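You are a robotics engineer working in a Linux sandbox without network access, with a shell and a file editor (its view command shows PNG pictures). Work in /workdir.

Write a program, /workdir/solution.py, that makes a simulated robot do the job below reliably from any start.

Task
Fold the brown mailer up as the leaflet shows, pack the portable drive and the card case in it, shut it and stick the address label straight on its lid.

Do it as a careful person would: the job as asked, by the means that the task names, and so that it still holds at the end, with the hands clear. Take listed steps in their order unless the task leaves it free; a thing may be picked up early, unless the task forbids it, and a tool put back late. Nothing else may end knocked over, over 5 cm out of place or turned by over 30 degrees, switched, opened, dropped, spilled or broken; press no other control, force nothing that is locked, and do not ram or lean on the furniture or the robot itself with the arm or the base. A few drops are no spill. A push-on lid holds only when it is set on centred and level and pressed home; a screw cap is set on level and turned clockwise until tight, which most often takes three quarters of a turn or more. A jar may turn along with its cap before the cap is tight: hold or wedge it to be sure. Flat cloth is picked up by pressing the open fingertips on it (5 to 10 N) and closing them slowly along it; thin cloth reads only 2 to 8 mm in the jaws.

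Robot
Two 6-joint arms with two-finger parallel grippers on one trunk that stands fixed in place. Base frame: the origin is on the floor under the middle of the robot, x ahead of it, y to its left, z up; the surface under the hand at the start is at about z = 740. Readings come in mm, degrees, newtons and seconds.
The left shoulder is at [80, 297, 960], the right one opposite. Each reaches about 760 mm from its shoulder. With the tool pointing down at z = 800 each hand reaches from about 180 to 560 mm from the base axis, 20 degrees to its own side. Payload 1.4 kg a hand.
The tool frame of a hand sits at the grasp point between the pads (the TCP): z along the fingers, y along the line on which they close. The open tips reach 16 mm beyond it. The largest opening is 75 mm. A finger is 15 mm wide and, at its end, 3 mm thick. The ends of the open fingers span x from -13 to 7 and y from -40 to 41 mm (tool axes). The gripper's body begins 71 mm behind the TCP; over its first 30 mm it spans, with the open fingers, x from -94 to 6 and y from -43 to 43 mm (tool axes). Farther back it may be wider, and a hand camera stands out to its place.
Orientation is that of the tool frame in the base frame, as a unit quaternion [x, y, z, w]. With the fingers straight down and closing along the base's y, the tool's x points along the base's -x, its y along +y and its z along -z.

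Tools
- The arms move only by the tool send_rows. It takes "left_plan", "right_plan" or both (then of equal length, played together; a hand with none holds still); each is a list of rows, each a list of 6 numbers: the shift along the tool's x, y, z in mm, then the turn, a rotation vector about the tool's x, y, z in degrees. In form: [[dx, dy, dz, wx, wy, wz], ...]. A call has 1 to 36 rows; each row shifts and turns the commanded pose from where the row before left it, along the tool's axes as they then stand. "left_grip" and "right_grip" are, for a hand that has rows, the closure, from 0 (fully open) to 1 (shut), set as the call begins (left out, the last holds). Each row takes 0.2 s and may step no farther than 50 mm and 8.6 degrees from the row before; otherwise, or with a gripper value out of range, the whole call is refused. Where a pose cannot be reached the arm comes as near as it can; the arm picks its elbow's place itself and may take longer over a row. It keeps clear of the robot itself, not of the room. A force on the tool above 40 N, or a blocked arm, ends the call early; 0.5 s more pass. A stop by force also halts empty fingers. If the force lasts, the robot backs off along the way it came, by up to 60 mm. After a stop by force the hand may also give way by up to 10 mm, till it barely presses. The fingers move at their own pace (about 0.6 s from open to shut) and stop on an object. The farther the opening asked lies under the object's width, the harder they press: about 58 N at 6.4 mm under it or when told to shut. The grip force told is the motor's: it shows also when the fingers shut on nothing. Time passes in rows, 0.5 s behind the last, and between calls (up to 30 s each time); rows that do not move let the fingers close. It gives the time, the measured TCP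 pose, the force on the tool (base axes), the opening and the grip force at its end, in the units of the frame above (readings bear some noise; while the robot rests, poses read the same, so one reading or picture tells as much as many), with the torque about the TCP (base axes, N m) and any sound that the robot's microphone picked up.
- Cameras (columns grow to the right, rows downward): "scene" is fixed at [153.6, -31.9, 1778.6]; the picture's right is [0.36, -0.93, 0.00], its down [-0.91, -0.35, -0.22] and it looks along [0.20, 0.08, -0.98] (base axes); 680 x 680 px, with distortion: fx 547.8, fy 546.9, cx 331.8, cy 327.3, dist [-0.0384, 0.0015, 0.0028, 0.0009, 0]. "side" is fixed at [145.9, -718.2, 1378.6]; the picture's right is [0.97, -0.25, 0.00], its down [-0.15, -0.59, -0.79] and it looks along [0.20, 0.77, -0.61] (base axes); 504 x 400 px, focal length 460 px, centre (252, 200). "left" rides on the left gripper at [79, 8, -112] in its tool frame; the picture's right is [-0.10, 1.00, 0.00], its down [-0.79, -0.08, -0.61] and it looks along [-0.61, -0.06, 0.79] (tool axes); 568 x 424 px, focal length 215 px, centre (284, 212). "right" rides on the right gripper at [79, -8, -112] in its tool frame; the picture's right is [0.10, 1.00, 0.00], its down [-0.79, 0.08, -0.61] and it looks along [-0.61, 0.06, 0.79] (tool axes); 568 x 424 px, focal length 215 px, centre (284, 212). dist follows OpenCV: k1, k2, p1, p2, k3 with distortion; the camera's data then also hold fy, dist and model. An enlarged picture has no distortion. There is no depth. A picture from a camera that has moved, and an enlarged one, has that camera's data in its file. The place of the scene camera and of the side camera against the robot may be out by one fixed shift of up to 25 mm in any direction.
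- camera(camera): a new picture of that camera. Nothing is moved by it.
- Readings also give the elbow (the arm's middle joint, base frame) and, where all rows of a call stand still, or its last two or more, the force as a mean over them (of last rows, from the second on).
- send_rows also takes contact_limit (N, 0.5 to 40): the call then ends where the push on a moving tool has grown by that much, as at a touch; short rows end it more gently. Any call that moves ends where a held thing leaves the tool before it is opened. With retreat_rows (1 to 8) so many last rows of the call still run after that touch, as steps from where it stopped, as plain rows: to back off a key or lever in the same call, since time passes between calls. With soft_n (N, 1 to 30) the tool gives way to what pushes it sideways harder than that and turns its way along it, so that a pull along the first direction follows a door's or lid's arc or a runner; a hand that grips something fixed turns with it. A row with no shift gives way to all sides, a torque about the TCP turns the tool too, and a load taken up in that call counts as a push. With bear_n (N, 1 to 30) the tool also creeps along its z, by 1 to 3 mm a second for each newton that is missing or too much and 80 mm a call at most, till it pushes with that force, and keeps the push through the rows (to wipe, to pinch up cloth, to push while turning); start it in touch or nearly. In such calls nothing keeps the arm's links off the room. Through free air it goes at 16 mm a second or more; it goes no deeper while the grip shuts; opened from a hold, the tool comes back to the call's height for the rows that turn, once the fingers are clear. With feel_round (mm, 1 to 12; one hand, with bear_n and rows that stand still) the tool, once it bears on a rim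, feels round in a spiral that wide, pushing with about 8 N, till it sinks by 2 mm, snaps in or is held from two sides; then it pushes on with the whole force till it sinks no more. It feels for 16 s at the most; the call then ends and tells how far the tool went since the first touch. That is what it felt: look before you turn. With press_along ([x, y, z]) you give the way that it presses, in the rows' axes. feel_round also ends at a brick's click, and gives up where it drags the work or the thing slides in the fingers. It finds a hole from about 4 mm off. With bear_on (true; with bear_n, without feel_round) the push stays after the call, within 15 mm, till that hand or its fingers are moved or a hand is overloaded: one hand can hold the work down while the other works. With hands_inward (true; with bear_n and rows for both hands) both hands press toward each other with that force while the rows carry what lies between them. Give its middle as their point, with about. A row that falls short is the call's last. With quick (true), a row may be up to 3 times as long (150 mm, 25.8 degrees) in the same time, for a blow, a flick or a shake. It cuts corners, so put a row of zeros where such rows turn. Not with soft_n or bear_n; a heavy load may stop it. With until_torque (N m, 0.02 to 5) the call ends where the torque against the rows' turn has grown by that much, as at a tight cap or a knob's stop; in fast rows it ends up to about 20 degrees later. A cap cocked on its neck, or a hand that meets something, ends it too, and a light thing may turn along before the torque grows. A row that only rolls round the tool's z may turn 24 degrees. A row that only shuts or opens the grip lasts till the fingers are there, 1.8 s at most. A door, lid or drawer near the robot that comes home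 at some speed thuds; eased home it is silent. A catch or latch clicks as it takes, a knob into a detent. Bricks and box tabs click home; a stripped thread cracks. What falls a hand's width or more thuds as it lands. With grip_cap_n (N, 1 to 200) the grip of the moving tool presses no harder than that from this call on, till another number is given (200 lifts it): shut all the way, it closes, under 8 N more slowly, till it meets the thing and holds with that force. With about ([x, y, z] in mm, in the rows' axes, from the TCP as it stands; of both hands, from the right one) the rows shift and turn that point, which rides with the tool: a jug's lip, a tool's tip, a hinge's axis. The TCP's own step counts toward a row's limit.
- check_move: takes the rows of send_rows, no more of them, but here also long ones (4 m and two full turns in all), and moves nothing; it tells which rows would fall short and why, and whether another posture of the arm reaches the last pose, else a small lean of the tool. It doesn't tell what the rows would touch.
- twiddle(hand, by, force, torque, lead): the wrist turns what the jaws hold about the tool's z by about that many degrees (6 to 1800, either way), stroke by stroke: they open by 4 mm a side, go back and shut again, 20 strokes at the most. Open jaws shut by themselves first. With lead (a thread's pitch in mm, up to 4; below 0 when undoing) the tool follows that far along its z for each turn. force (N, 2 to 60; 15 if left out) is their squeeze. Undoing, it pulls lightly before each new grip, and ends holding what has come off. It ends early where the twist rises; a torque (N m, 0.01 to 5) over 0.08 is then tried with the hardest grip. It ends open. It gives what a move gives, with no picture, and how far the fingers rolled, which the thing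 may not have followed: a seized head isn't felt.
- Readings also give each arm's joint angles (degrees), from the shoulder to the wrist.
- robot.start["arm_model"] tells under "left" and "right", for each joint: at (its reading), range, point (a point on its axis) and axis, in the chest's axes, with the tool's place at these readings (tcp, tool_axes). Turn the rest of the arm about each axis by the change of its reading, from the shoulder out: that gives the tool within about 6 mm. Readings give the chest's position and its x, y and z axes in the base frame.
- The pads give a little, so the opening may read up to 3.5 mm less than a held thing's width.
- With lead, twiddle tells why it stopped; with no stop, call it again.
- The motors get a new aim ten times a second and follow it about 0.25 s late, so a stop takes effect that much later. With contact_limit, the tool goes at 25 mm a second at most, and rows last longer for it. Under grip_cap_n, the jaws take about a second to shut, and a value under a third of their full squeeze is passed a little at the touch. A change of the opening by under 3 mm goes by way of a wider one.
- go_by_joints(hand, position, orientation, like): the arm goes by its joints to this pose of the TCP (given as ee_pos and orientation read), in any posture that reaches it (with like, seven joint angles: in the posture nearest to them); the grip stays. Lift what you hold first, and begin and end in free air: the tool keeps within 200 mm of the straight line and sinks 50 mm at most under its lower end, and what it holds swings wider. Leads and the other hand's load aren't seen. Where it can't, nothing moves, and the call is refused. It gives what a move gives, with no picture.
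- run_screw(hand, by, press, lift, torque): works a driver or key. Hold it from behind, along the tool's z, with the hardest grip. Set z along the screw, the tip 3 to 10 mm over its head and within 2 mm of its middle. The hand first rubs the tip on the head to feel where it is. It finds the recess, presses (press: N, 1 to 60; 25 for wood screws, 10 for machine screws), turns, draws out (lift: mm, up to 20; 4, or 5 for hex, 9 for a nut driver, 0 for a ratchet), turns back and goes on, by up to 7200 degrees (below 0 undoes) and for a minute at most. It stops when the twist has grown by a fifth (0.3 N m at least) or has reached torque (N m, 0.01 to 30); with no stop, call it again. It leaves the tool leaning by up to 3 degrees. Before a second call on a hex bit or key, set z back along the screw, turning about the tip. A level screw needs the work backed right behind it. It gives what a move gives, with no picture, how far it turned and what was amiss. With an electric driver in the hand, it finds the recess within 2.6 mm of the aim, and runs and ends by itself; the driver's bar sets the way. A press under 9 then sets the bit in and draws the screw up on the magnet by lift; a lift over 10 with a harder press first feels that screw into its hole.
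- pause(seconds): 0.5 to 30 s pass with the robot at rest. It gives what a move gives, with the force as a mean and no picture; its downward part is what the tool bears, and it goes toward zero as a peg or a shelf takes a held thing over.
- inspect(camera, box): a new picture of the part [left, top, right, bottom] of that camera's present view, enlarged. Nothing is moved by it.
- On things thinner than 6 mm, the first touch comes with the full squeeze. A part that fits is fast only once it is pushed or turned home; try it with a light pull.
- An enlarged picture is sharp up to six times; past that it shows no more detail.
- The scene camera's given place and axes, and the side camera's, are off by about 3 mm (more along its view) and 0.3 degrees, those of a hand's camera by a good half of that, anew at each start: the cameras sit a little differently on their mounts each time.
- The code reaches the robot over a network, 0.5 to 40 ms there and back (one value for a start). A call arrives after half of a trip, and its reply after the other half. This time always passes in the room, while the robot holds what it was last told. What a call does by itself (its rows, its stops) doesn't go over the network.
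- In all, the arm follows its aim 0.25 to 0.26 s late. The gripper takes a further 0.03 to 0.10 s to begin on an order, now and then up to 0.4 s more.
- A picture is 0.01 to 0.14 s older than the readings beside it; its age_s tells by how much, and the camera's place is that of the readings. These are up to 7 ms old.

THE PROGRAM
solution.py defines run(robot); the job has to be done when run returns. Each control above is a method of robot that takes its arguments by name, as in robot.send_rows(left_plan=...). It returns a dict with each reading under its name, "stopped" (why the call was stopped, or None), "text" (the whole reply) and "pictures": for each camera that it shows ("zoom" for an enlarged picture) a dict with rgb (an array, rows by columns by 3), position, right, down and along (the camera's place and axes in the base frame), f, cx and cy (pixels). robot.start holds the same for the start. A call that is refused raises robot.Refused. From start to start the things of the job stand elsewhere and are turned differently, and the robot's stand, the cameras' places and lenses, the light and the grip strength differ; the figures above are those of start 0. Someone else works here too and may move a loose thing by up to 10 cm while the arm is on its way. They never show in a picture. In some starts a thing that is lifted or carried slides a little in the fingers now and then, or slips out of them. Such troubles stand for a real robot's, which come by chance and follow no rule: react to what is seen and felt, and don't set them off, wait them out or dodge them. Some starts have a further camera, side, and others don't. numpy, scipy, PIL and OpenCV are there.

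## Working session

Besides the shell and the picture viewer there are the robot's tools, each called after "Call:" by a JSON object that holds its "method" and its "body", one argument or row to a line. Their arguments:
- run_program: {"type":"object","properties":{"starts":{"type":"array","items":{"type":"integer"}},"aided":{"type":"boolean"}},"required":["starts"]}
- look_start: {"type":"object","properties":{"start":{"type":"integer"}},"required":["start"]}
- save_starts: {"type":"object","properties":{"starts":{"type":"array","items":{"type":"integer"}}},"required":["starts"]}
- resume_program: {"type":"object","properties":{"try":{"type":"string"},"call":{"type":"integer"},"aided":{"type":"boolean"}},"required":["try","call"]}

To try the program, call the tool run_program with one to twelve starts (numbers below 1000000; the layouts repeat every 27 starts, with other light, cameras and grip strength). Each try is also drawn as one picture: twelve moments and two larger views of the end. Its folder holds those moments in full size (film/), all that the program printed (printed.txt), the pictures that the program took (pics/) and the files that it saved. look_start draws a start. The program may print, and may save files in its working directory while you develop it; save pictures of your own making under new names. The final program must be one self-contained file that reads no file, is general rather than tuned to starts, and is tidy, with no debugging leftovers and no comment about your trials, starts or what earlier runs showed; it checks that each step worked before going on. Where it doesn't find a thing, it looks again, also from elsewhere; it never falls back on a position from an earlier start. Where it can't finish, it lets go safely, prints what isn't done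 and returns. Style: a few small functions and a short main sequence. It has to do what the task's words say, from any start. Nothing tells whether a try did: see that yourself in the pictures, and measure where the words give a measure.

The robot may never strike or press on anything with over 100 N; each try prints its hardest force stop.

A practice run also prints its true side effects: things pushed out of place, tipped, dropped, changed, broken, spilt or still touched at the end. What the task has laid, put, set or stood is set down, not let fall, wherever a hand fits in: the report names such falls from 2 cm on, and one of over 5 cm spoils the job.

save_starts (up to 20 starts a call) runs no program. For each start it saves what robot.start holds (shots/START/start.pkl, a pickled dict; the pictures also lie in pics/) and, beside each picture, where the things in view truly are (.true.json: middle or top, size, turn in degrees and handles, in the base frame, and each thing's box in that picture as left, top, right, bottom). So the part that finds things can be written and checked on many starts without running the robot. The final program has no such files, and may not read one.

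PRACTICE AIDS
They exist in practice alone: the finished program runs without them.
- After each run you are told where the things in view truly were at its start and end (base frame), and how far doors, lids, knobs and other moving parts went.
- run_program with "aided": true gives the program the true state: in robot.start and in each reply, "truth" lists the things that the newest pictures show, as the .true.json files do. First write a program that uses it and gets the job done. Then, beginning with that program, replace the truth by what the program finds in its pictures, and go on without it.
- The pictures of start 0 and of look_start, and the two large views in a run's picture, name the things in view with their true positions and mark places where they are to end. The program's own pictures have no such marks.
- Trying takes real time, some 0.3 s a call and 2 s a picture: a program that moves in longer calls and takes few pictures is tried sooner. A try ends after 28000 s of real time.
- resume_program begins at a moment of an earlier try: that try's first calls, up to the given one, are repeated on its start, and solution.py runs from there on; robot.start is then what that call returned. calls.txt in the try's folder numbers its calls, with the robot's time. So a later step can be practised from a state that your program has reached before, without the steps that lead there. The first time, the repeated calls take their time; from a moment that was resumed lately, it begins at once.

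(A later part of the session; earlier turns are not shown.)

```bash
cd /workdir; sed -n '/== 2/,$p' runs/078_start12/log.txt | cut -c1-200; echo ------; sed -n '/== 2/,$p' runs/078_start14/log.txt | cut -c1-200
```

```text
== 2 raising the front and back walls 94 t=115 real 214 cpu 14
111 dragged l at -1 137 2 -90 -0 16 lag 2 21 -6 F -1 -3 6 w 0.0
111 dragged r at 2 144 3 -90 -0 14 lag -11 -15 -3 F 3 -4 11 w 0.1
112 dragged l at -0 141 2 -91 -0 15 lag 11 3 -3 F -3 1 6 w 0.0
112 dragged r at 11 141 3 -90 -2 15 lag -35 3 -3 F 5 1 10 w 0.1
121 look lift_wing/bring q0.97 box 387 -103 6 err 6 -1 -0  
139 dragged l at -2 138 1 -90 0 15 lag 4 18 -5 F -4 -3 8 w 0.0
139 dragged r at 5 142 2 -90 -1 14 lag -24 -7 -4 F 4 -4 16 w 0.1
140 dragged l at 3 140 2 -91 -1 15 lag 8 3 -3 F -4 1 7 w 0.0
140 dragged r at 9 142 2 -90 -2 14 lag -33 1 -4 F 4 -1 11 w 0.1
149 look lift_wing/bring q0.97 box 389 -100 4 err 7 -1 -0  
158 look lift_wing/hold_down q0.97 box 389 -100 4 err 6 -1 -0  
177 look raise_walls/tip_front q0.98 box 390 -100 4 err 6 -1 -0  
187 look lift_wing/hold_down q0.98 box 393 -99 4 err 6 -1 -0  
206 look raise_walls/tip_front q0.97 box 393 -99 4 err 6 -1 -0 wL=37 
215 look tip_front/hold_down q0.97 box 393 -99 4 err 6 -1 -0  
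218   at wing F[1, 14] w[29.9, 0.1]  box 393 -99 4 err 6 -1 -0  
219 pinched l at 202 94 16 11 -25 49 lag 1 1 -0 F 1 1 -0 w 2.6
221   tipped F[0, 14] w[2.6, 0.1]  box 393 -99 4 err 35 1 -0 TILT57 wL=33 front=57 back=6 
231 look raise_walls q0.97 box 387 -101 8 err 6 -1 0 wL=37 
239 look lift_back/hold_down q0.96 box 387 -101 8 err 6 -1 0 front=25 back=-0 
242   at wing F[0, 15] w[29.7, 0.1]  box 387 -101 8 err 6 -1 0  
243 pinched l at 200 95 14 10 -25 49 lag 3 -0 1 F -0 1 1 w 2.5
245   up F[8, 14] w[2.5, 0.1]  box 387 -101 8 err 7 -1 -1 wL=-8 back=94 lid=12 wR=-18 
  TXT 246 lift_back/carry_wing the right forearm leant on something, up to 8 N
254 look raise_walls q0.93 box 386 -102 9 err 6 -2 -0 wL=17 
262 look lift_back/hold_down q0.91 box 386 -101 9 err 6 -1 -0 back=38 wR=1 
265   at wing F[0, 16] w[41.5, 0.1]  box 386 -101 9 err 6 -1 -0 lid=1 
266 pinched l at 164 101 89 -20 -27 60 lag 3 1 -1 F -1 0 0 w 2.4
268   up F[4, 15] w[2.4, 0.1]  box 386 -101 9 err 6 -1 -0 wL=-8 back=96 wR=-15 lid=10 
  TXT 269 lift_back/carry_wing the right forearm leant on something, up to 6 N
277 look raise_walls q0.92 box 386 -101 9 err 6 -1 -0 wL=16 
295 dragged l at -0 137 2 -90 -1 15 lag -4 20 -5 F -0 -3 7 w 0.0
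295 dragged r at 1 146 2 -90 -1 13 lag -6 -16 -2 F -1 -4 14 w 0.1
296 dragged l at -2 140 2 -90 -0 15 lag 15 1 -3 F -5 1 8 w 0.0
296 dragged r at 0 145 3 -90 0 13 lag 13 -4 -2 F -2 -1 8 w 0.1
305 look set_back/bring q0.90 box 402 -36 2 err 6 -1 -0  
322 dragged l at -1 139 2 -89 -0 15 lag -2 17 -5 F 0 -4 8 w 0.0
322 dragged r at 0 139 3 -90 -0 15 lag -7 -8 -3 F 0 -5 10 w 0.1
323 dragged l at -3 138 2 -90 0 15 lag 16 3 -3 F -6 -0 7 w 0.0
323 dragged r at 0 141 3 -90 0 14 lag 6 0 -3 F -4 -0 10 w 0.1
332 look set_back/bring q0.91 box 405 -28 0 err 6 -1 0  
341 look pin_side/hold_down q0.90 box 405 -28 0 err 6 -1 0 wR=1 
344   at wing F[0, 19] w[41.9, 74.6]  box 405 -28 0 err 6 -1 0 lid=-0 back=37 
345 pinched l at 167 101 88 -20 -27 61 lag 2 2 -2 F 0 1 2 w 2.9
347   over F[4, 16] w[3.0, 74.7]  box 405 -28 0 err -1 3 1 wL=-27 beR=-6 beL=-6 lid=24 
357 look raise_walls q0.94 box 410 -32 -1 err 5 -1 -0 wL=4 beR=-1 
366 look pin_side/hold_down q0.95 box 411 -32 -1 err 6 -1 -0  
369   over F[14, 20] w[0.2, 74.4]  box 411 -32 -1 err 3 -1 1 feR=-5 front=140 back=84 lid=8 feL=-5 
378 look raise_walls q0.78 box 414 -32 -2 err 6 -1 0 feL=-11(seen -1) feR=-11(seen 1) 
== 3 turning the ears in 378 t=524 real 872 cpu 36
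387 look pin_side/hold_down q0.75 box 414 -32 -2 err 6 -1 0 feR=-11(seen 1) feL=-11(seen -1) 
390   over F[-1, 17] w[0.2, 74.7]  box 414 -32 -2 err 6 -0 0 beL=135 back=81 front=87 
398 look turn_ears q0.77 box 414 -33 -2 err 6 -1 -0 feL=-11(seen -1) feR=-11(seen 1) 
407 look pin_side/hold_down q0.75 box 414 -34 -2 err 6 -2 -0 feR=-11(seen 1) feL=-11(seen -1) 
410   over F[1, 17] w[0.2, 74.6]  box 414 -34 -2 err -21 6 8 feL=4 front=95 beL=80 
418 look turn_ears q0.88 box 443 -41 -10 err 6 -0 -0 feR=-10(seen 0) 
435 dragged l at 9 138 1 -90 -2 15 lag -33 10 -7 F 4 -1 8 w 0.2
435 dragged r at 5 141 3 -90 -1 14 lag -25 -2 -4 F 5 -3 11 w 0.0
436 dragged l at 8 137 1 -90 -2 15 lag -31 9 -7 F 4 0 10 w 0.2
436 dragged r at 3 142 3 -90 -1 14 lag 10 -1 -2 F -7 -0 8 w 0.0
  TXT 437 bring/drag the right forearm leant on something, up to 4 N
  TXT 438 drag/let_up the right forearm leant on something, up to 4 N
  TXT 439 drag/let_up the right forearm leant on something, up to 5 N
445 look turn_ear/bring q0.87 box 418 -28 -3 err 6 -1 -0 feR=-10(seen -0) 
454 look pin_side/hold_down q0.91 box 418 -28 -3 err 6 -1 -0 feR=-10(seen -0) 
457   over F[0, 17] w[0.2, 74.7]  box 418 -28 -3 err -19 6 7 feL=10 
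465 look turn_ears q0.85 box 445 -35 -11 err 6 -0 0 feL=9(seen -0) feR=-10(seen -0) 
483 dragged l at 14 139 1 -91 -3 15 lag -38 8 -7 F 6 -1 10 w 0.2
483 dragged r at 5 139 3 -90 -1 14 lag -27 3 -4 F 4 -2 10 w 0.0
484 dragged l at 9 138 2 -91 -2 15 lag -32 8 -8 F 6 -1 8 w 0.2
484 dragged r at 0 141 3 -90 -0 14 lag 13 0 -1 F -4 0 9 w 0.0
493 look turn_ear/bring q0.84 box 418 -27 -4 err 6 -1 -0 feL=9(seen -0) feR=-10(seen -0) 
510 dragged l at 8 139 1 -90 -2 15 lag -31 7 -6 F 5 -1 10 w 0.2
510 dragged r at -1 139 3 -89 -0 15 lag -22 3 -5 F 4 -1 12 w 0.0
511 dragged l at 7 139 1 -90 -2 15 lag -30 7 -6 F 5 -0 9 w 0.2
511 dragged r at 1 141 3 -91 -1 14 lag 12 0 -2 F -5 0 8 w 0.0
520 look turn_ear/bring q0.84 box 414 -26 -2 err 6 -0 -0 feL=9(seen 0) feR=-10(seen -0) 
529 look pin_side/hold_down q0.87 box 414 -27 -2 err 6 -1 -0 feR=-10(seen -0) feL=9(seen 0) 
532   over F[1, 19] w[0.2, 74.5]  box 414 -27 -2 err 5 -1 -0 feL=138 front=82 back=78 
540 look turn_ears q0.77 box 415 -27 -2 err 6 -1 -0 feR=-10(seen -0) feL=82(seen 3) 
548 look pin_side/hold_down q0.75 box 415 -27 -2 err 6 -1 -0 feR=-10(seen -0) feL=82(seen 3) 
551   over F[0, 19] w[0.2, 74.5]  box 415 -27 -2 err 6 -1 -0 feL=138 
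559 look turn_ears q0.77 box 415 -27 -2 err 6 -1 -0 feR=-10(seen -0) feL=83 
577 dragged l at 9 139 1 -90 -2 15 lag -32 8 -7 F 6 0 9 w 0.2
577 dragged r at 4 138 2 -90 -1 15 lag -28 5 -4 F 5 -2 15 w 0.1
578 dragged l at 12 139 2 -91 -2 15 lag -28 6 -6 F 4 -1 8 w 0.2
578 dragged r at 6 139 3 -90 -1 14 lag 0 2 -2 F -3 -0 8 w 0.1
587 look turn_ear/bring q0.79 box 411 -26 -2 err 6 -0 0 feR=-10(seen -0) 
598 look pin_side/hold_down q0.73 box 411 -26 -2 err 6 -0 0 feR=-10(seen -0) 
601   over F[13, 1] w[74.1, 0.1]  box 411 -26 -2 err 6 -2 -1 beR=135 back=81 
609 look turn_ears q0.78 box 411 -25 -1 err 6 -1 -0 feR=-10(seen -0) beR=81(seen 85) 
620 look pin_side/hold_down q0.70 box 411 -24 -1 err 6 -0 -0 feR=-10(seen -0) 
623   over F[12, 1] w[74.2, 0.1]  box 411 -24 -1 err 5 -0 -0 feR=140 
631 look turn_ears q0.83 box 412 -25 -1 err 6 -1 0 feR=84(seen 80) beR=81(seen 85) 
>> done: calls 631 t=1004 real 1283 cpu 57
------
== 2 raising the front and back walls 63 t=71 real 162 cpu 11
81 dragged l at 7 138 1 -90 -2 16 lag -30 8 -7 F 5 -1 10 w 0.2
81 dragged r at 12 139 1 -91 -3 15 lag -35 5 -6 F 6 0 12 w 0.0
82 dragged l at -1 144 1 -90 -0 14 lag -1 -13 -4 F -0 5 9 w 0.2
82 dragged r at 7 136 2 -91 -2 16 lag -14 18 -4 F 1 4 10 w 0.0
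91 look lift_wing/bring q0.98 box 405 -76 2 err -7 0 0  
109 dragged l at 2 138 -0 -90 -1 15 lag -25 10 -7 F 5 0 15 w 0.2
109 dragged r at 6 140 1 -90 -1 15 lag -30 3 -5 F 5 -0 12 w 0.0
110 dragged l at 3 141 1 -90 -1 14 lag -2 -11 -3 F -2 5 10 w 0.2
110 dragged r at 8 140 2 -91 -2 15 lag -18 14 -4 F 2 5 13 w 0.0
119 look lift_wing/bring q0.97 box 404 -83 2 err -6 1 -0  
129 look lift_wing/hold_down q0.97 box 406 -82 2 err -6 1 -0  
148 look raise_walls/tip_front q0.98 box 406 -82 2 err -6 1 -0 wL=11 
158 look lift_wing/hold_down q0.97 box 408 -82 2 err -6 1 -0  
177 look raise_walls/tip_front q0.97 box 407 -82 2 err -8 1 -0 wL=38 
195 dragged l at 2 138 1 -90 -0 15 lag -24 10 -7 F 5 0 10 w 0.2
195 dragged r at 6 141 1 -90 -2 15 lag -30 2 -5 F 6 -0 12 w 0.0
196 dragged l at 3 137 2 -90 -1 15 lag 1 -7 -4 F -1 2 4 w 0.2
196 dragged r at 8 144 2 -91 -2 14 lag -21 9 -5 F 4 3 10 w 0.0
205 look tip_front/bring q0.96 box 404 -86 1 err -8 1 0  
214 look tip_front/hold_down q0.96 box 405 -86 1 err -6 1 0  
217   at wing F[0, 14] w[30.1, 0.0]  box 405 -86 1 err -6 1 0  
218 pinched l at 204 94 14 10 -25 49 lag -0 0 1 F -1 2 0 w 2.7
220   tipped F[0, 0] w[2.7, 0.0]  box 405 -86 1 err 46 -2 2 TILT52 wL=32 lid=4 back=3 
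230 look raise_walls q0.98 box 402 -86 1 err -7 1 1 wL=38 
240 look tip_front/hold_down q0.97 box 402 -86 1 err -7 1 1 back=-0 
243   at wing F[1, 15] w[29.7, 0.0]  box 402 -86 1 err -7 1 1 lid=0 
244 pinched l at 204 94 14 11 -25 49 lag -1 1 2 F 2 0 -0 w 2.6
246   tipped F[0, 0] w[2.6, 0.0]  box 402 -86 1 err 49 -12 4 TILT53 wL=31 
256 look raise_walls q0.98 box 393 -77 1 err -7 1 -0 wL=38 
265 look tip_front/hold_down q0.97 box 393 -77 1 err -7 1 -0 front=-3(seen 1) 
268   at wing F[1, 10] w[29.6, 0.0]  box 393 -77 1 err -7 1 -0  
269 pinched l at 204 94 15 10 -25 49 lag -0 1 -0 F -1 0 1 w 2.7
271   tipped F[0, 0] w[2.8, 0.0]  box 393 -77 1 err 74 -87 10 TILT54 wL=26 
281 look raise_walls q0.98 box 384 -73 3 err -7 1 -0 wL=38 
298 dragged l at -2 140 1 -90 1 15 lag 9 3 -3 F -3 1 9 w 0.1
298 dragged r at -2 142 1 -90 -0 15 lag -17 1 -4 F 3 -0 16 w 0.0
299 dragged l at -6 142 1 -90 1 15 lag 15 -9 -3 F -4 3 8 w 0.1
299 dragged r at -1 141 2 -90 -0 15 lag 4 11 -3 F -4 5 15 w 0.0
308 look tip_front/bring q0.97 box 392 -82 2 err -7 1 1  
318 look tip_front/hold_down q0.46 box 396 -81 2 err -2 2 1 TILT6 front=-4(seen 1) back=-1(seen 5) 
321   at wing F[7, 19] w[30.7, 0.0]  box 396 -81 2 err -4 5 2 wL=88 
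322 pinched l at 206 93 19 11 -26 50 lag -3 1 -4 F -0 0 -0 w 0.0
324   tipped F[0, 5] w[0.0, 0.0]  box 396 -81 2 err 42 14 6 TILT26 front=-1 wL=45 
334 look raise_walls q0.87 box 353 -94 -4 err -7 1 1  
335 end  box 353 -94 -4 err -7 1 1  
>> Not done: raising the front and back walls a crease of the mailer, front, springs back call 335 real 742
```

```bash
cd /workdir; for s in 0 7; do sed -n '/== 2/,$p' runs/078_start$s/log.txt | grep -v "dragged\|hold_down" | cut -c1-170; echo ------; done
```

```text
== 2 raising the front and back walls 96 t=114 real 210 cpu 11
123 look lift_wing/bring q0.98 box 318 -17 -3 err 1 0 0  
151 look raise_walls/tip_front q0.98 box 321 -16 -3 err 2 0 0  
180 look raise_walls/tip_front q0.98 box 324 -14 -3 err 2 -0 0  
191   at wing F[0, 14] w[30.1, 0.0]  box 324 -14 -3 err 2 -0 0 wL=33 
192 pinched l at 203 96 14 10 -25 49 lag 0 -2 1 F 0 1 0 w 2.5
194   tipped F[-2, 15] w[2.4, 0.0]  box 324 -14 -3 err 31 -1 0 TILT59 front=58 back=5 
204 look raise_walls q0.97 box 318 -15 3 err 2 -0 0  
215   at wing F[0, 13] w[29.7, 0.0]  box 321 -12 3 err 1 -0 0  
216 pinched l at 203 97 14 10 -25 49 lag 0 -2 2 F -2 1 -0 w 2.5
218   up F[7, 12] w[2.5, 0.0]  box 321 -12 3 err 1 -0 0 wL=-8 back=95 lid=12 
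227 look raise_walls q0.94 box 320 -13 3 err 1 -0 0 wL=15 
238   at wing F[1, 14] w[41.9, 0.0]  box 324 -10 3 err 1 -0 0 lid=0 
239 pinched l at 169 102 84 -19 -26 62 lag 1 0 -1 F 0 -1 1 w 2.8
241   up F[7, 16] w[2.8, 0.0]  box 324 -10 3 err 1 -0 0 wL=-9 back=96 lid=10 
250 look raise_walls q0.95 box 323 -12 3 err 1 0 0 wL=14(seen 19) 
277 look set_back/bring q0.92 box 374 28 7 err 1 -0 1 wL=14(seen 19) 
305 look set_back/bring q0.87 box 399 34 2 err 1 0 1  
316   at wing F[1, 18] w[41.3, 75.1]  box 399 34 2 err 1 0 1 lid=-1 back=37 
317 pinched l at 171 101 86 -18 -27 61 lag 0 1 -3 F 2 0 2 w 2.6
319   over F[5, 18] w[2.6, 75.1]  box 399 34 2 err -8 3 3 wL=-28 beR=-5 beL=-5 lid=25 
329 look raise_walls q0.93 box 407 32 -0 err 1 -0 1 wL=4 beR=-1 
340   over F[4, 19] w[0.0, 74.8]  box 407 32 -0 err -91 38 26 back=78 lid=9 
349 look raise_walls q0.06 box 407 32 -0 err -91 38 26  
353 look raise_walls q0.34 box 407 32 -0 err -91 38 26 front=29(seen 25) 
357 look raise_walls q0.05 box 407 32 -0 err -91 38 26  
358 end  box 407 32 -0 err -91 38 26  
>> Not done: raising the front and back walls the mailer cannot be made out call 358 real 846
------
== 2 raising the front and back walls 96 t=112 real 221 cpu 12
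121 look lift_wing/bring q0.94 box 270 -36 5 err -6 0 -0  
147 look lift_wing/bring q0.94 box 269 -35 2 err -6 -0 0  
175 look raise_walls/tip_front q0.97 box 272 -34 2 err -6 0 0 wL=19 
187   at wing F[0, 14] w[29.9, 0.3]  box 272 -34 2 err -7 4 2 wL=21 
188 pinched l at 205 93 17 11 -26 49 lag 0 1 -2 F 0 1 0 w 2.4
  TXT 189 tip_front/carry_wing the right forearm leant on something, up to 10 N
190   tipped F[-7, 19] w[2.8, 0.3]  box 272 -34 2 err 18 1 0 TILT49 wL=35 front=48 lid=9 back=8 
  TXT 191 tip_front/carry_wing the right forearm leant on something, up to 9 N
200 look raise_walls q0.93 box 270 -46 4 err -5 -0 0 wL=20 
211   at wing F[1, 19] w[29.6, 0.3]  box 271 -44 4 err -6 -0 0 wL=28 lid=0 
212 pinched l at 204 95 15 11 -26 49 lag 1 -1 0 F 0 1 0 w 2.5
214   up F[8, 21] w[2.6, 0.3]  box 271 -44 4 err -5 -1 -1 wL=-7 lid=37 back=74 
223 look raise_walls q0.90 box 270 -43 5 err -6 -0 -0 wL=9 
234   at wing F[0, 14] w[41.8, 0.3]  box 271 -41 5 err -7 0 -0 lid=14 
235 pinched l at 175 101 79 -19 -25 68 lag 2 0 -2 F -1 -0 1 w 2.7
237   up F[5, 21] w[2.8, 0.3]  box 271 -41 5 err -7 0 -0 wL=-6 lid=35 back=76 
246 look raise_walls q0.90 box 272 -41 5 err -5 -0 0 wL=8 
257   at wing F[1, 15] w[41.7, 0.3]  box 273 -39 5 err -6 0 0 lid=14 
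258 pinched l at 170 100 86 -23 -23 69 lag 2 1 -3 F 0 1 -0 w 2.6
260   up F[7, 14] w[2.8, 0.3]  box 273 -39 5 err -6 0 0 wL=-7 lid=37 back=74 
269 look raise_walls q0.91 box 273 -39 5 err -6 -0 0 wL=8 
280   at wing F[0, 20] w[41.3, 0.3]  box 275 -37 6 err -5 0 1 lid=15 
281 pinched l at 168 100 89 -26 -21 70 lag 1 2 -3 F 1 -0 1 w 2.5
283   up F[8, 20] w[2.5, 0.3]  box 275 -37 6 err -5 0 -0 wL=-7 lid=38 back=73 
292 look raise_walls q0.90 box 274 -36 6 err -6 -0 -0 wL=8 
293 end  box 274 -36 6 err -6 -0 -0  
>> Not done: raising the front and back walls a crease of the mailer, back, springs back call 293 real 711
------
```

```bash
cd /workdir; for s in 9 10; do sed -n '/== 2/,$p' runs/078_start$s/log.txt | grep -v "dragged\|hold_down" | cut -c1-170; echo ------; done
```

```text
== 2 raising the front and back walls 62 t=73 real 164 cpu 11
89 look lift_wing/bring q0.97 box 388 48 -4 err -0 -1 0  
117 look lift_wing/bring q0.98 box 388 35 -2 err -0 -1 -0  
147 look raise_walls/tip_front q0.98 box 390 36 -2 err 0 -1 0  
177 look raise_walls/tip_front q0.98 box 393 37 -2 err -0 -1 0  
206 look raise_walls/tip_front q0.98 box 395 39 -2 err -0 -0 0  
234 look lift_wing/bring q0.97 box 394 34 -1 err 0 -0 -0  
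262 look raise_walls/tip_front q0.97 box 396 35 -1 err 0 -0 0  
290 look tip_front/bring q0.96 box 396 32 -1 err -0 -1 0  
303   at wing F[1, 11] w[30.0, 0.0]  box 396 32 -1 err -0 -1 0 wL=35 
304 pinched l at 203 95 13 11 -25 49 lag -0 -1 3 F -2 0 -1 w 2.7
306   tipped F[-2, 12] w[2.7, 0.0]  box 396 32 -1 err 28 -1 0 TILT56 wL=32 front=56 back=6 
316 look raise_walls q0.97 box 391 33 4 err -0 -0 -0  
331   at wing F[1, 9] w[29.7, 0.0]  box 393 35 4 err 0 -0 0 wL=35 
332 pinched l at 204 94 12 10 -25 49 lag -1 1 4 F -1 1 -1 w 2.3
334   up F[8, 13] w[2.3, 0.0]  box 393 35 4 err 0 -0 0 wL=-9 back=94 lid=13 
343 look raise_walls q0.96 box 392 34 4 err -0 -0 0  
358   at wing F[0, 12] w[41.7, 0.0]  box 395 36 4 err -0 -1 0 wL=15 lid=0 
359 pinched l at 168 100 84 -19 -27 61 lag 2 2 0 F 2 -0 1 w 2.5
361   up F[7, 12] w[2.6, 0.0]  box 395 36 4 err -1 0 0 wL=-8 back=98 lid=8 
370 look raise_walls q0.97 box 395 35 4 err 0 -0 -0  
398 look set_back/bring q0.96 box 400 34 4 err -0 -0 -0 wL=15 
411   at wing F[1, 14] w[41.8, 74.5]  box 400 33 4 err -0 -1 -0 lid=0 back=41 
412 pinched l at 163 99 89 -23 -25 62 lag 2 3 1 F 1 1 0 w 2.7
414   over F[5, 16] w[2.7, 74.5]  box 400 33 4 err -7 2 2 wL=-27 beR=-5 beL=-5 lid=25 
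424 look raise_walls q0.93 box 404 31 2 err -0 -0 0 wL=3 beL=-1 
437   over F[2, 15] w[0.0, 74.8]  box 404 31 3 err -112 47 31 front=28 back=78 lid=9 
446 look raise_walls q0.04 box 404 31 3 err -113 48 32  
450 look raise_walls q0.66 box 517 -17 -29 err 0 -0 0  
479 look set_front/bring q0.90 box 432 27 -10 err 0 -0 0  
508 look set_front/bring q0.95 box 421 28 -5 err -0 -1 0  
536 look set_front/bring q0.95 box 419 29 -4 err -0 -0 -0  
564 look set_front/bring q0.95 box 417 30 -4 err -0 -0 -0  
578   over F[0, 13] w[0.0, 74.6]  box 417 30 -4 err -112 68 34 front=30 
587 look raise_walls q0.04 box 417 30 -4 err -113 68 34  
591 look raise_walls q0.84 box 529 -38 -38 err -1 -0 0 front=26 
620 look set_front/bring q0.96 box 426 24 -13 err 0 -1 -0  
648 look set_front/bring q0.96 box 420 27 -7 err 1 -0 -0  
676 look set_front/bring q0.95 box 419 27 -6 err -0 0 0  
704 look set_front/bring q0.96 box 417 28 -5 err -0 -0 -0  
718   over F[0, 12] w[0.0, 74.6]  box 417 28 -5 err -112 70 34 front=30 
727 look raise_walls q0.04 box 417 28 -5 err -112 71 34  
731 look raise_walls q0.83 box 529 -42 -39 err 0 1 -0 front=26 
759 look set_front/bring q0.96 box 420 24 -16 err 0 -0 0  
788 look set_front/bring q0.97 box 409 26 -11 err 0 -0 -0  
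816 look set_front/bring q0.97 box 407 26 -10 err 0 -1 -0  
844 look set_front/bring q0.98 box 406 27 -10 err 0 -0 -0  
845 end  box 406 27 -10 err 0 -0 -0  
>> Not done: raising the front and back walls the mailer cannot be slid to where there is room call 845 real 1446
------
== 2 raising the front and back walls 94 t=108 real 216 cpu 11
123 look lift_wing/bring q0.97 box 387 -30 -0 err -4 -0 -0  
153 look raise_walls/tip_front q0.97 box 388 -30 -0 err -4 -1 -0  
183 look raise_walls/tip_front q0.97 box 389 -29 -0 err -5 -0 -0  
197   at wing F[0, 14] w[30.1, 0.1]  box 390 -29 -0 err -4 -0 -0 wL=38 
198 pinched l at 207 96 16 10 -25 49 lag -4 -1 -0 F 1 1 0 w 2.6
200   tipped F[0, 15] w[2.5, 0.1]  box 390 -29 -0 err 23 -0 -0 TILT56 wL=33 front=55 back=6 
210 look raise_walls q0.97 box 384 -33 3 err -5 -1 0 wL=38 
225   at wing F[0, 9] w[29.6, 0.1]  box 387 -31 4 err -4 -1 1  
226 pinched l at 207 95 16 10 -25 49 lag -3 -1 -1 F -2 1 -0 w 2.4
228   up F[11, 13] w[2.4, 0.1]  box 387 -31 4 err -6 1 2 wL=-6 back=91 lid=16 
237 look raise_walls q0.92 box 389 -33 2 err -4 -1 0 wL=19 
252   at wing F[0, 14] w[41.4, 0.1]  box 391 -31 2 err -5 -1 0 lid=3 
253 pinched l at 172 101 87 -18 -28 58 lag -2 1 -3 F 0 -1 2 w 2.8
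255   up F[11, 14] w[2.8, 0.1]  box 391 -31 2 err -5 -1 0 wL=-8 back=87 lid=20 
264 look raise_walls q0.92 box 392 -32 2 err -4 -2 0 wL=17 
279   at wing F[0, 13] w[40.8, 0.1]  box 394 -30 3 err -5 -1 1 lid=6 
280 pinched l at 168 101 91 -21 -27 60 lag -3 1 -3 F -0 -0 1 w 2.4
282   up F[11, 14] w[2.4, 0.1]  box 394 -30 3 err -6 -1 1 wL=-7 back=87 lid=21 
291 look raise_walls q0.93 box 395 -31 2 err -5 -2 -0 wL=16 
306   at wing F[0, 11] w[41.5, 0.1]  box 397 -29 2 err -4 -1 -0 lid=7 
307 pinched l at 166 101 94 -22 -26 61 lag -3 1 -3 F 0 -0 0 w 2.6
309   up F[11, 12] w[2.5, 0.1]  box 397 -29 2 err -5 -0 -0 wL=-8 back=86 lid=21 
318 look raise_walls q0.93 box 395 -31 1 err -5 -2 0 wL=16 
346 look set_back/bring q0.94 box 411 -24 0 err -4 -0 0  
360   at wing F[0, 15] w[41.7, 74.2]  box 411 -24 0 err -4 -0 0 lid=7 back=37 
361 pinched l at 166 102 92 -22 -26 61 lag -1 1 -3 F -0 0 -0 w 2.6
363   over F[8, 15] w[2.8, 74.2]  box 411 -24 0 err -6 1 0 wL=-26 lid=61 
373 look raise_walls q0.95 box 412 -27 -0 err -5 -1 -0 wL=5 
387   at wing F[1, 14] w[40.9, 74.1]  box 412 -27 -0 err -5 -1 -0 lid=34 back=62 
388 pinched l at 92 106 127 -66 -14 55 lag -5 -2 -2 F 1 -0 -0 w 2.7
390   over F[7, 13] w[3.1, 74.0]  box 412 -27 -0 err 1 -1 -1 wL=-27 lid=76 
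400 look raise_walls q0.96 box 405 -28 1 err -5 -1 0 wL=0 
414   at wing F[1, 18] w[40.6, 74.3]  box 405 -28 1 err -5 -1 0 lid=41 
415 pinched l at 86 106 130 -72 -13 54 lag -8 -2 -4 F 2 0 -0 w 2.6
417   over F[7, 17] w[2.7, 74.2]  box 405 -28 1 err 0 -0 -1 wL=-27 lid=76 
427 look raise_walls q0.96 box 399 -30 3 err -4 -1 -0 wL=0 
441   at wing F[0, 15] w[41.0, 74.2]  box 399 -30 3 err -4 -1 0 lid=40 
442 pinched l at 89 105 130 -72 -12 54 lag -10 -1 -4 F -1 2 -1 w 2.3
444   over F[6, 16] w[3.0, 74.5]  box 399 -30 3 err 2 -0 -1 wL=-26 lid=78 
454 look raise_walls q0.96 box 393 -32 5 err -4 -1 1 wL=-1(seen -7) 
455 end  box 393 -32 5 err -4 -1 1  
>> Not done: raising the front and back walls a crease of the mailer, back, springs back call 455 real 1118
------
```

```bash
cd /workdir; cat v.py; ls runs/078_start0 | grep -v pkl | tail -40 | tr '\n' ' '; ls runs/078_start0/film; python3 v.py 78:0 'r0340*,o0336*,o0337*,r0349*' 2 700
```

```text
"""v.py run pattern cols scale: montage of a run's saved pictures"""
import sys,glob,cv2,numpy as np
d=sorted(glob.glob('/workdir/runs/%03d_*%s'%(int(sys.argv[1].split(':')[0]),(sys.argv[1].split(':')+[''])[1])))[0]
fs=sum([sorted(glob.glob(d+'/'+p+'.jpg')) for p in sys.argv[2].split(',')],[]); cols=int(sys.argv[3]); W=int(sys.argv[4]); ims=[]
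for f in fs:
    i=cv2.imread(f); i=cv2.resize(i,None,fx=W/i.shape[1],fy=W/i.shape[1],interpolation=cv2.INTER_AREA); cv2.putText(i,f.split('/')[-1][:-4],(3,14),0,0.45,(0,255,255),1); ims.append(i)
rows=[ims[k:k+cols] for k in range(0,len(ims),cols)]
M=np.vstack([np.hstack([np.pad(i,((0,max(j.shape[0] for j in r)-i.shape[0]),(0,0),(0,0))) for i in r]+[np.zeros((max(j.shape[0] for j in r),W*(cols-len(r)),3),np.uint8)]) for r in rows])
cv2.imwrite('/workdir/m.png',M)
r0212_scene.jpg r0215_1.jpg r0218_-1.jpg r0225_1.jpg r0226_-1.jpg r0227_scene.jpg r0234_1.jpg r0235_scene.jpg r0238_1.jpg r0241_-1.jpg r0248_1.jpg r0249_-1.jpg r0250_scene.jpg r0275_1.jpg r0276_-1.jpg r0277_scene.jpg r0303_1.jpg r0304_-1.jpg r0305_scene.jpg r0312_1.jpg r0313_scene.jpg r0316_1.jpg r0319_-1.jpg r0327_1.jpg r0328_-1.jpg r0329_scene.jpg r0336_1.jpg r0337_scene.jpg r0340_-1.jpg r0347_1.jpg r0348_-1.jpg r0349_scene.jpg r0351_1.jpg r0352_-1.jpg r0353_scene.jpg r0355_1.jpg r0356_-1.jpg r0357_scene.jpg r0358_scene.jpg solution.py 00_0s.png
01_25s.png
02_52s.png
03_73s.png
04_97s.png
05_125s.png
06_158s.png
07_203s.png
08_254s.png
09_302s.png
10_373s.png
11_500s.png
```

View /workdir/m.png

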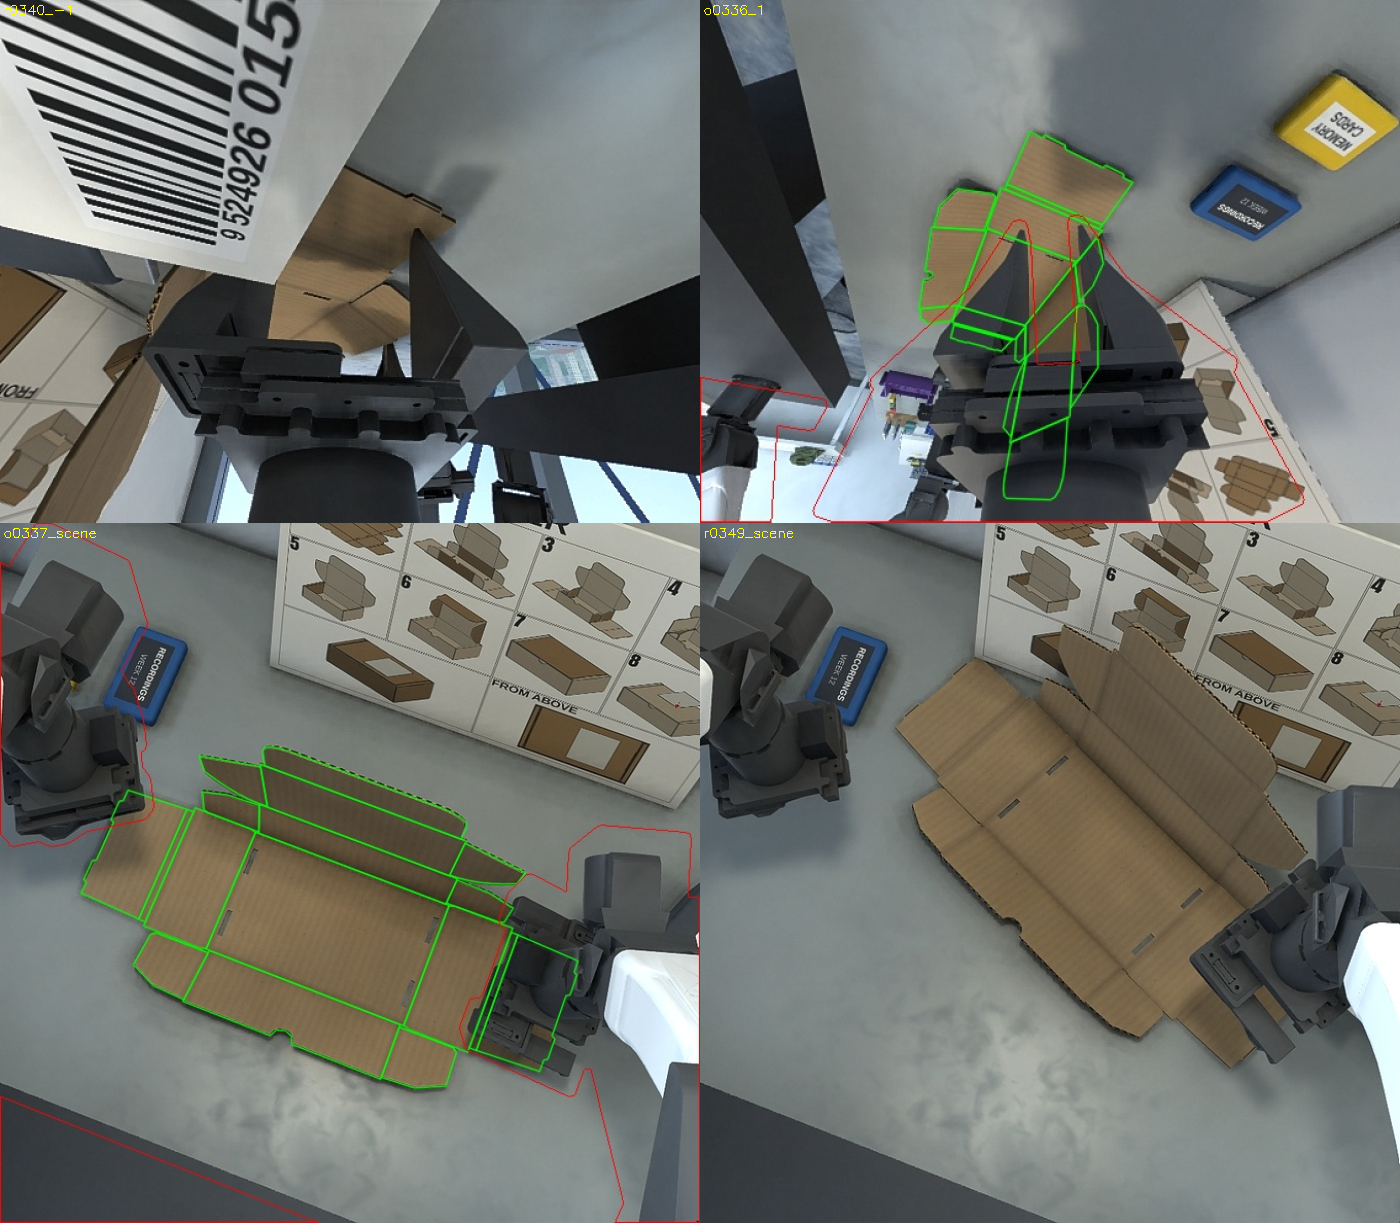

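```bash
cd /workdir; python3 v.py 78:12 'r0410*,r0532*,o0538*,o0539*,o0540*,o0418*' 3 560; cp m.png m2.png; python3 v.py 78:14 'r0220*,o0318*,o0317*' 3 560; python3 -c "
import cv2,numpy as np
a=cv2.imread('/workdir/m2.png');b=cv2.imread('/workdir/m.png');cv2.imwrite('/workdir/m.png',np.vstack([a,b]))"
```

```text
(no output)
```

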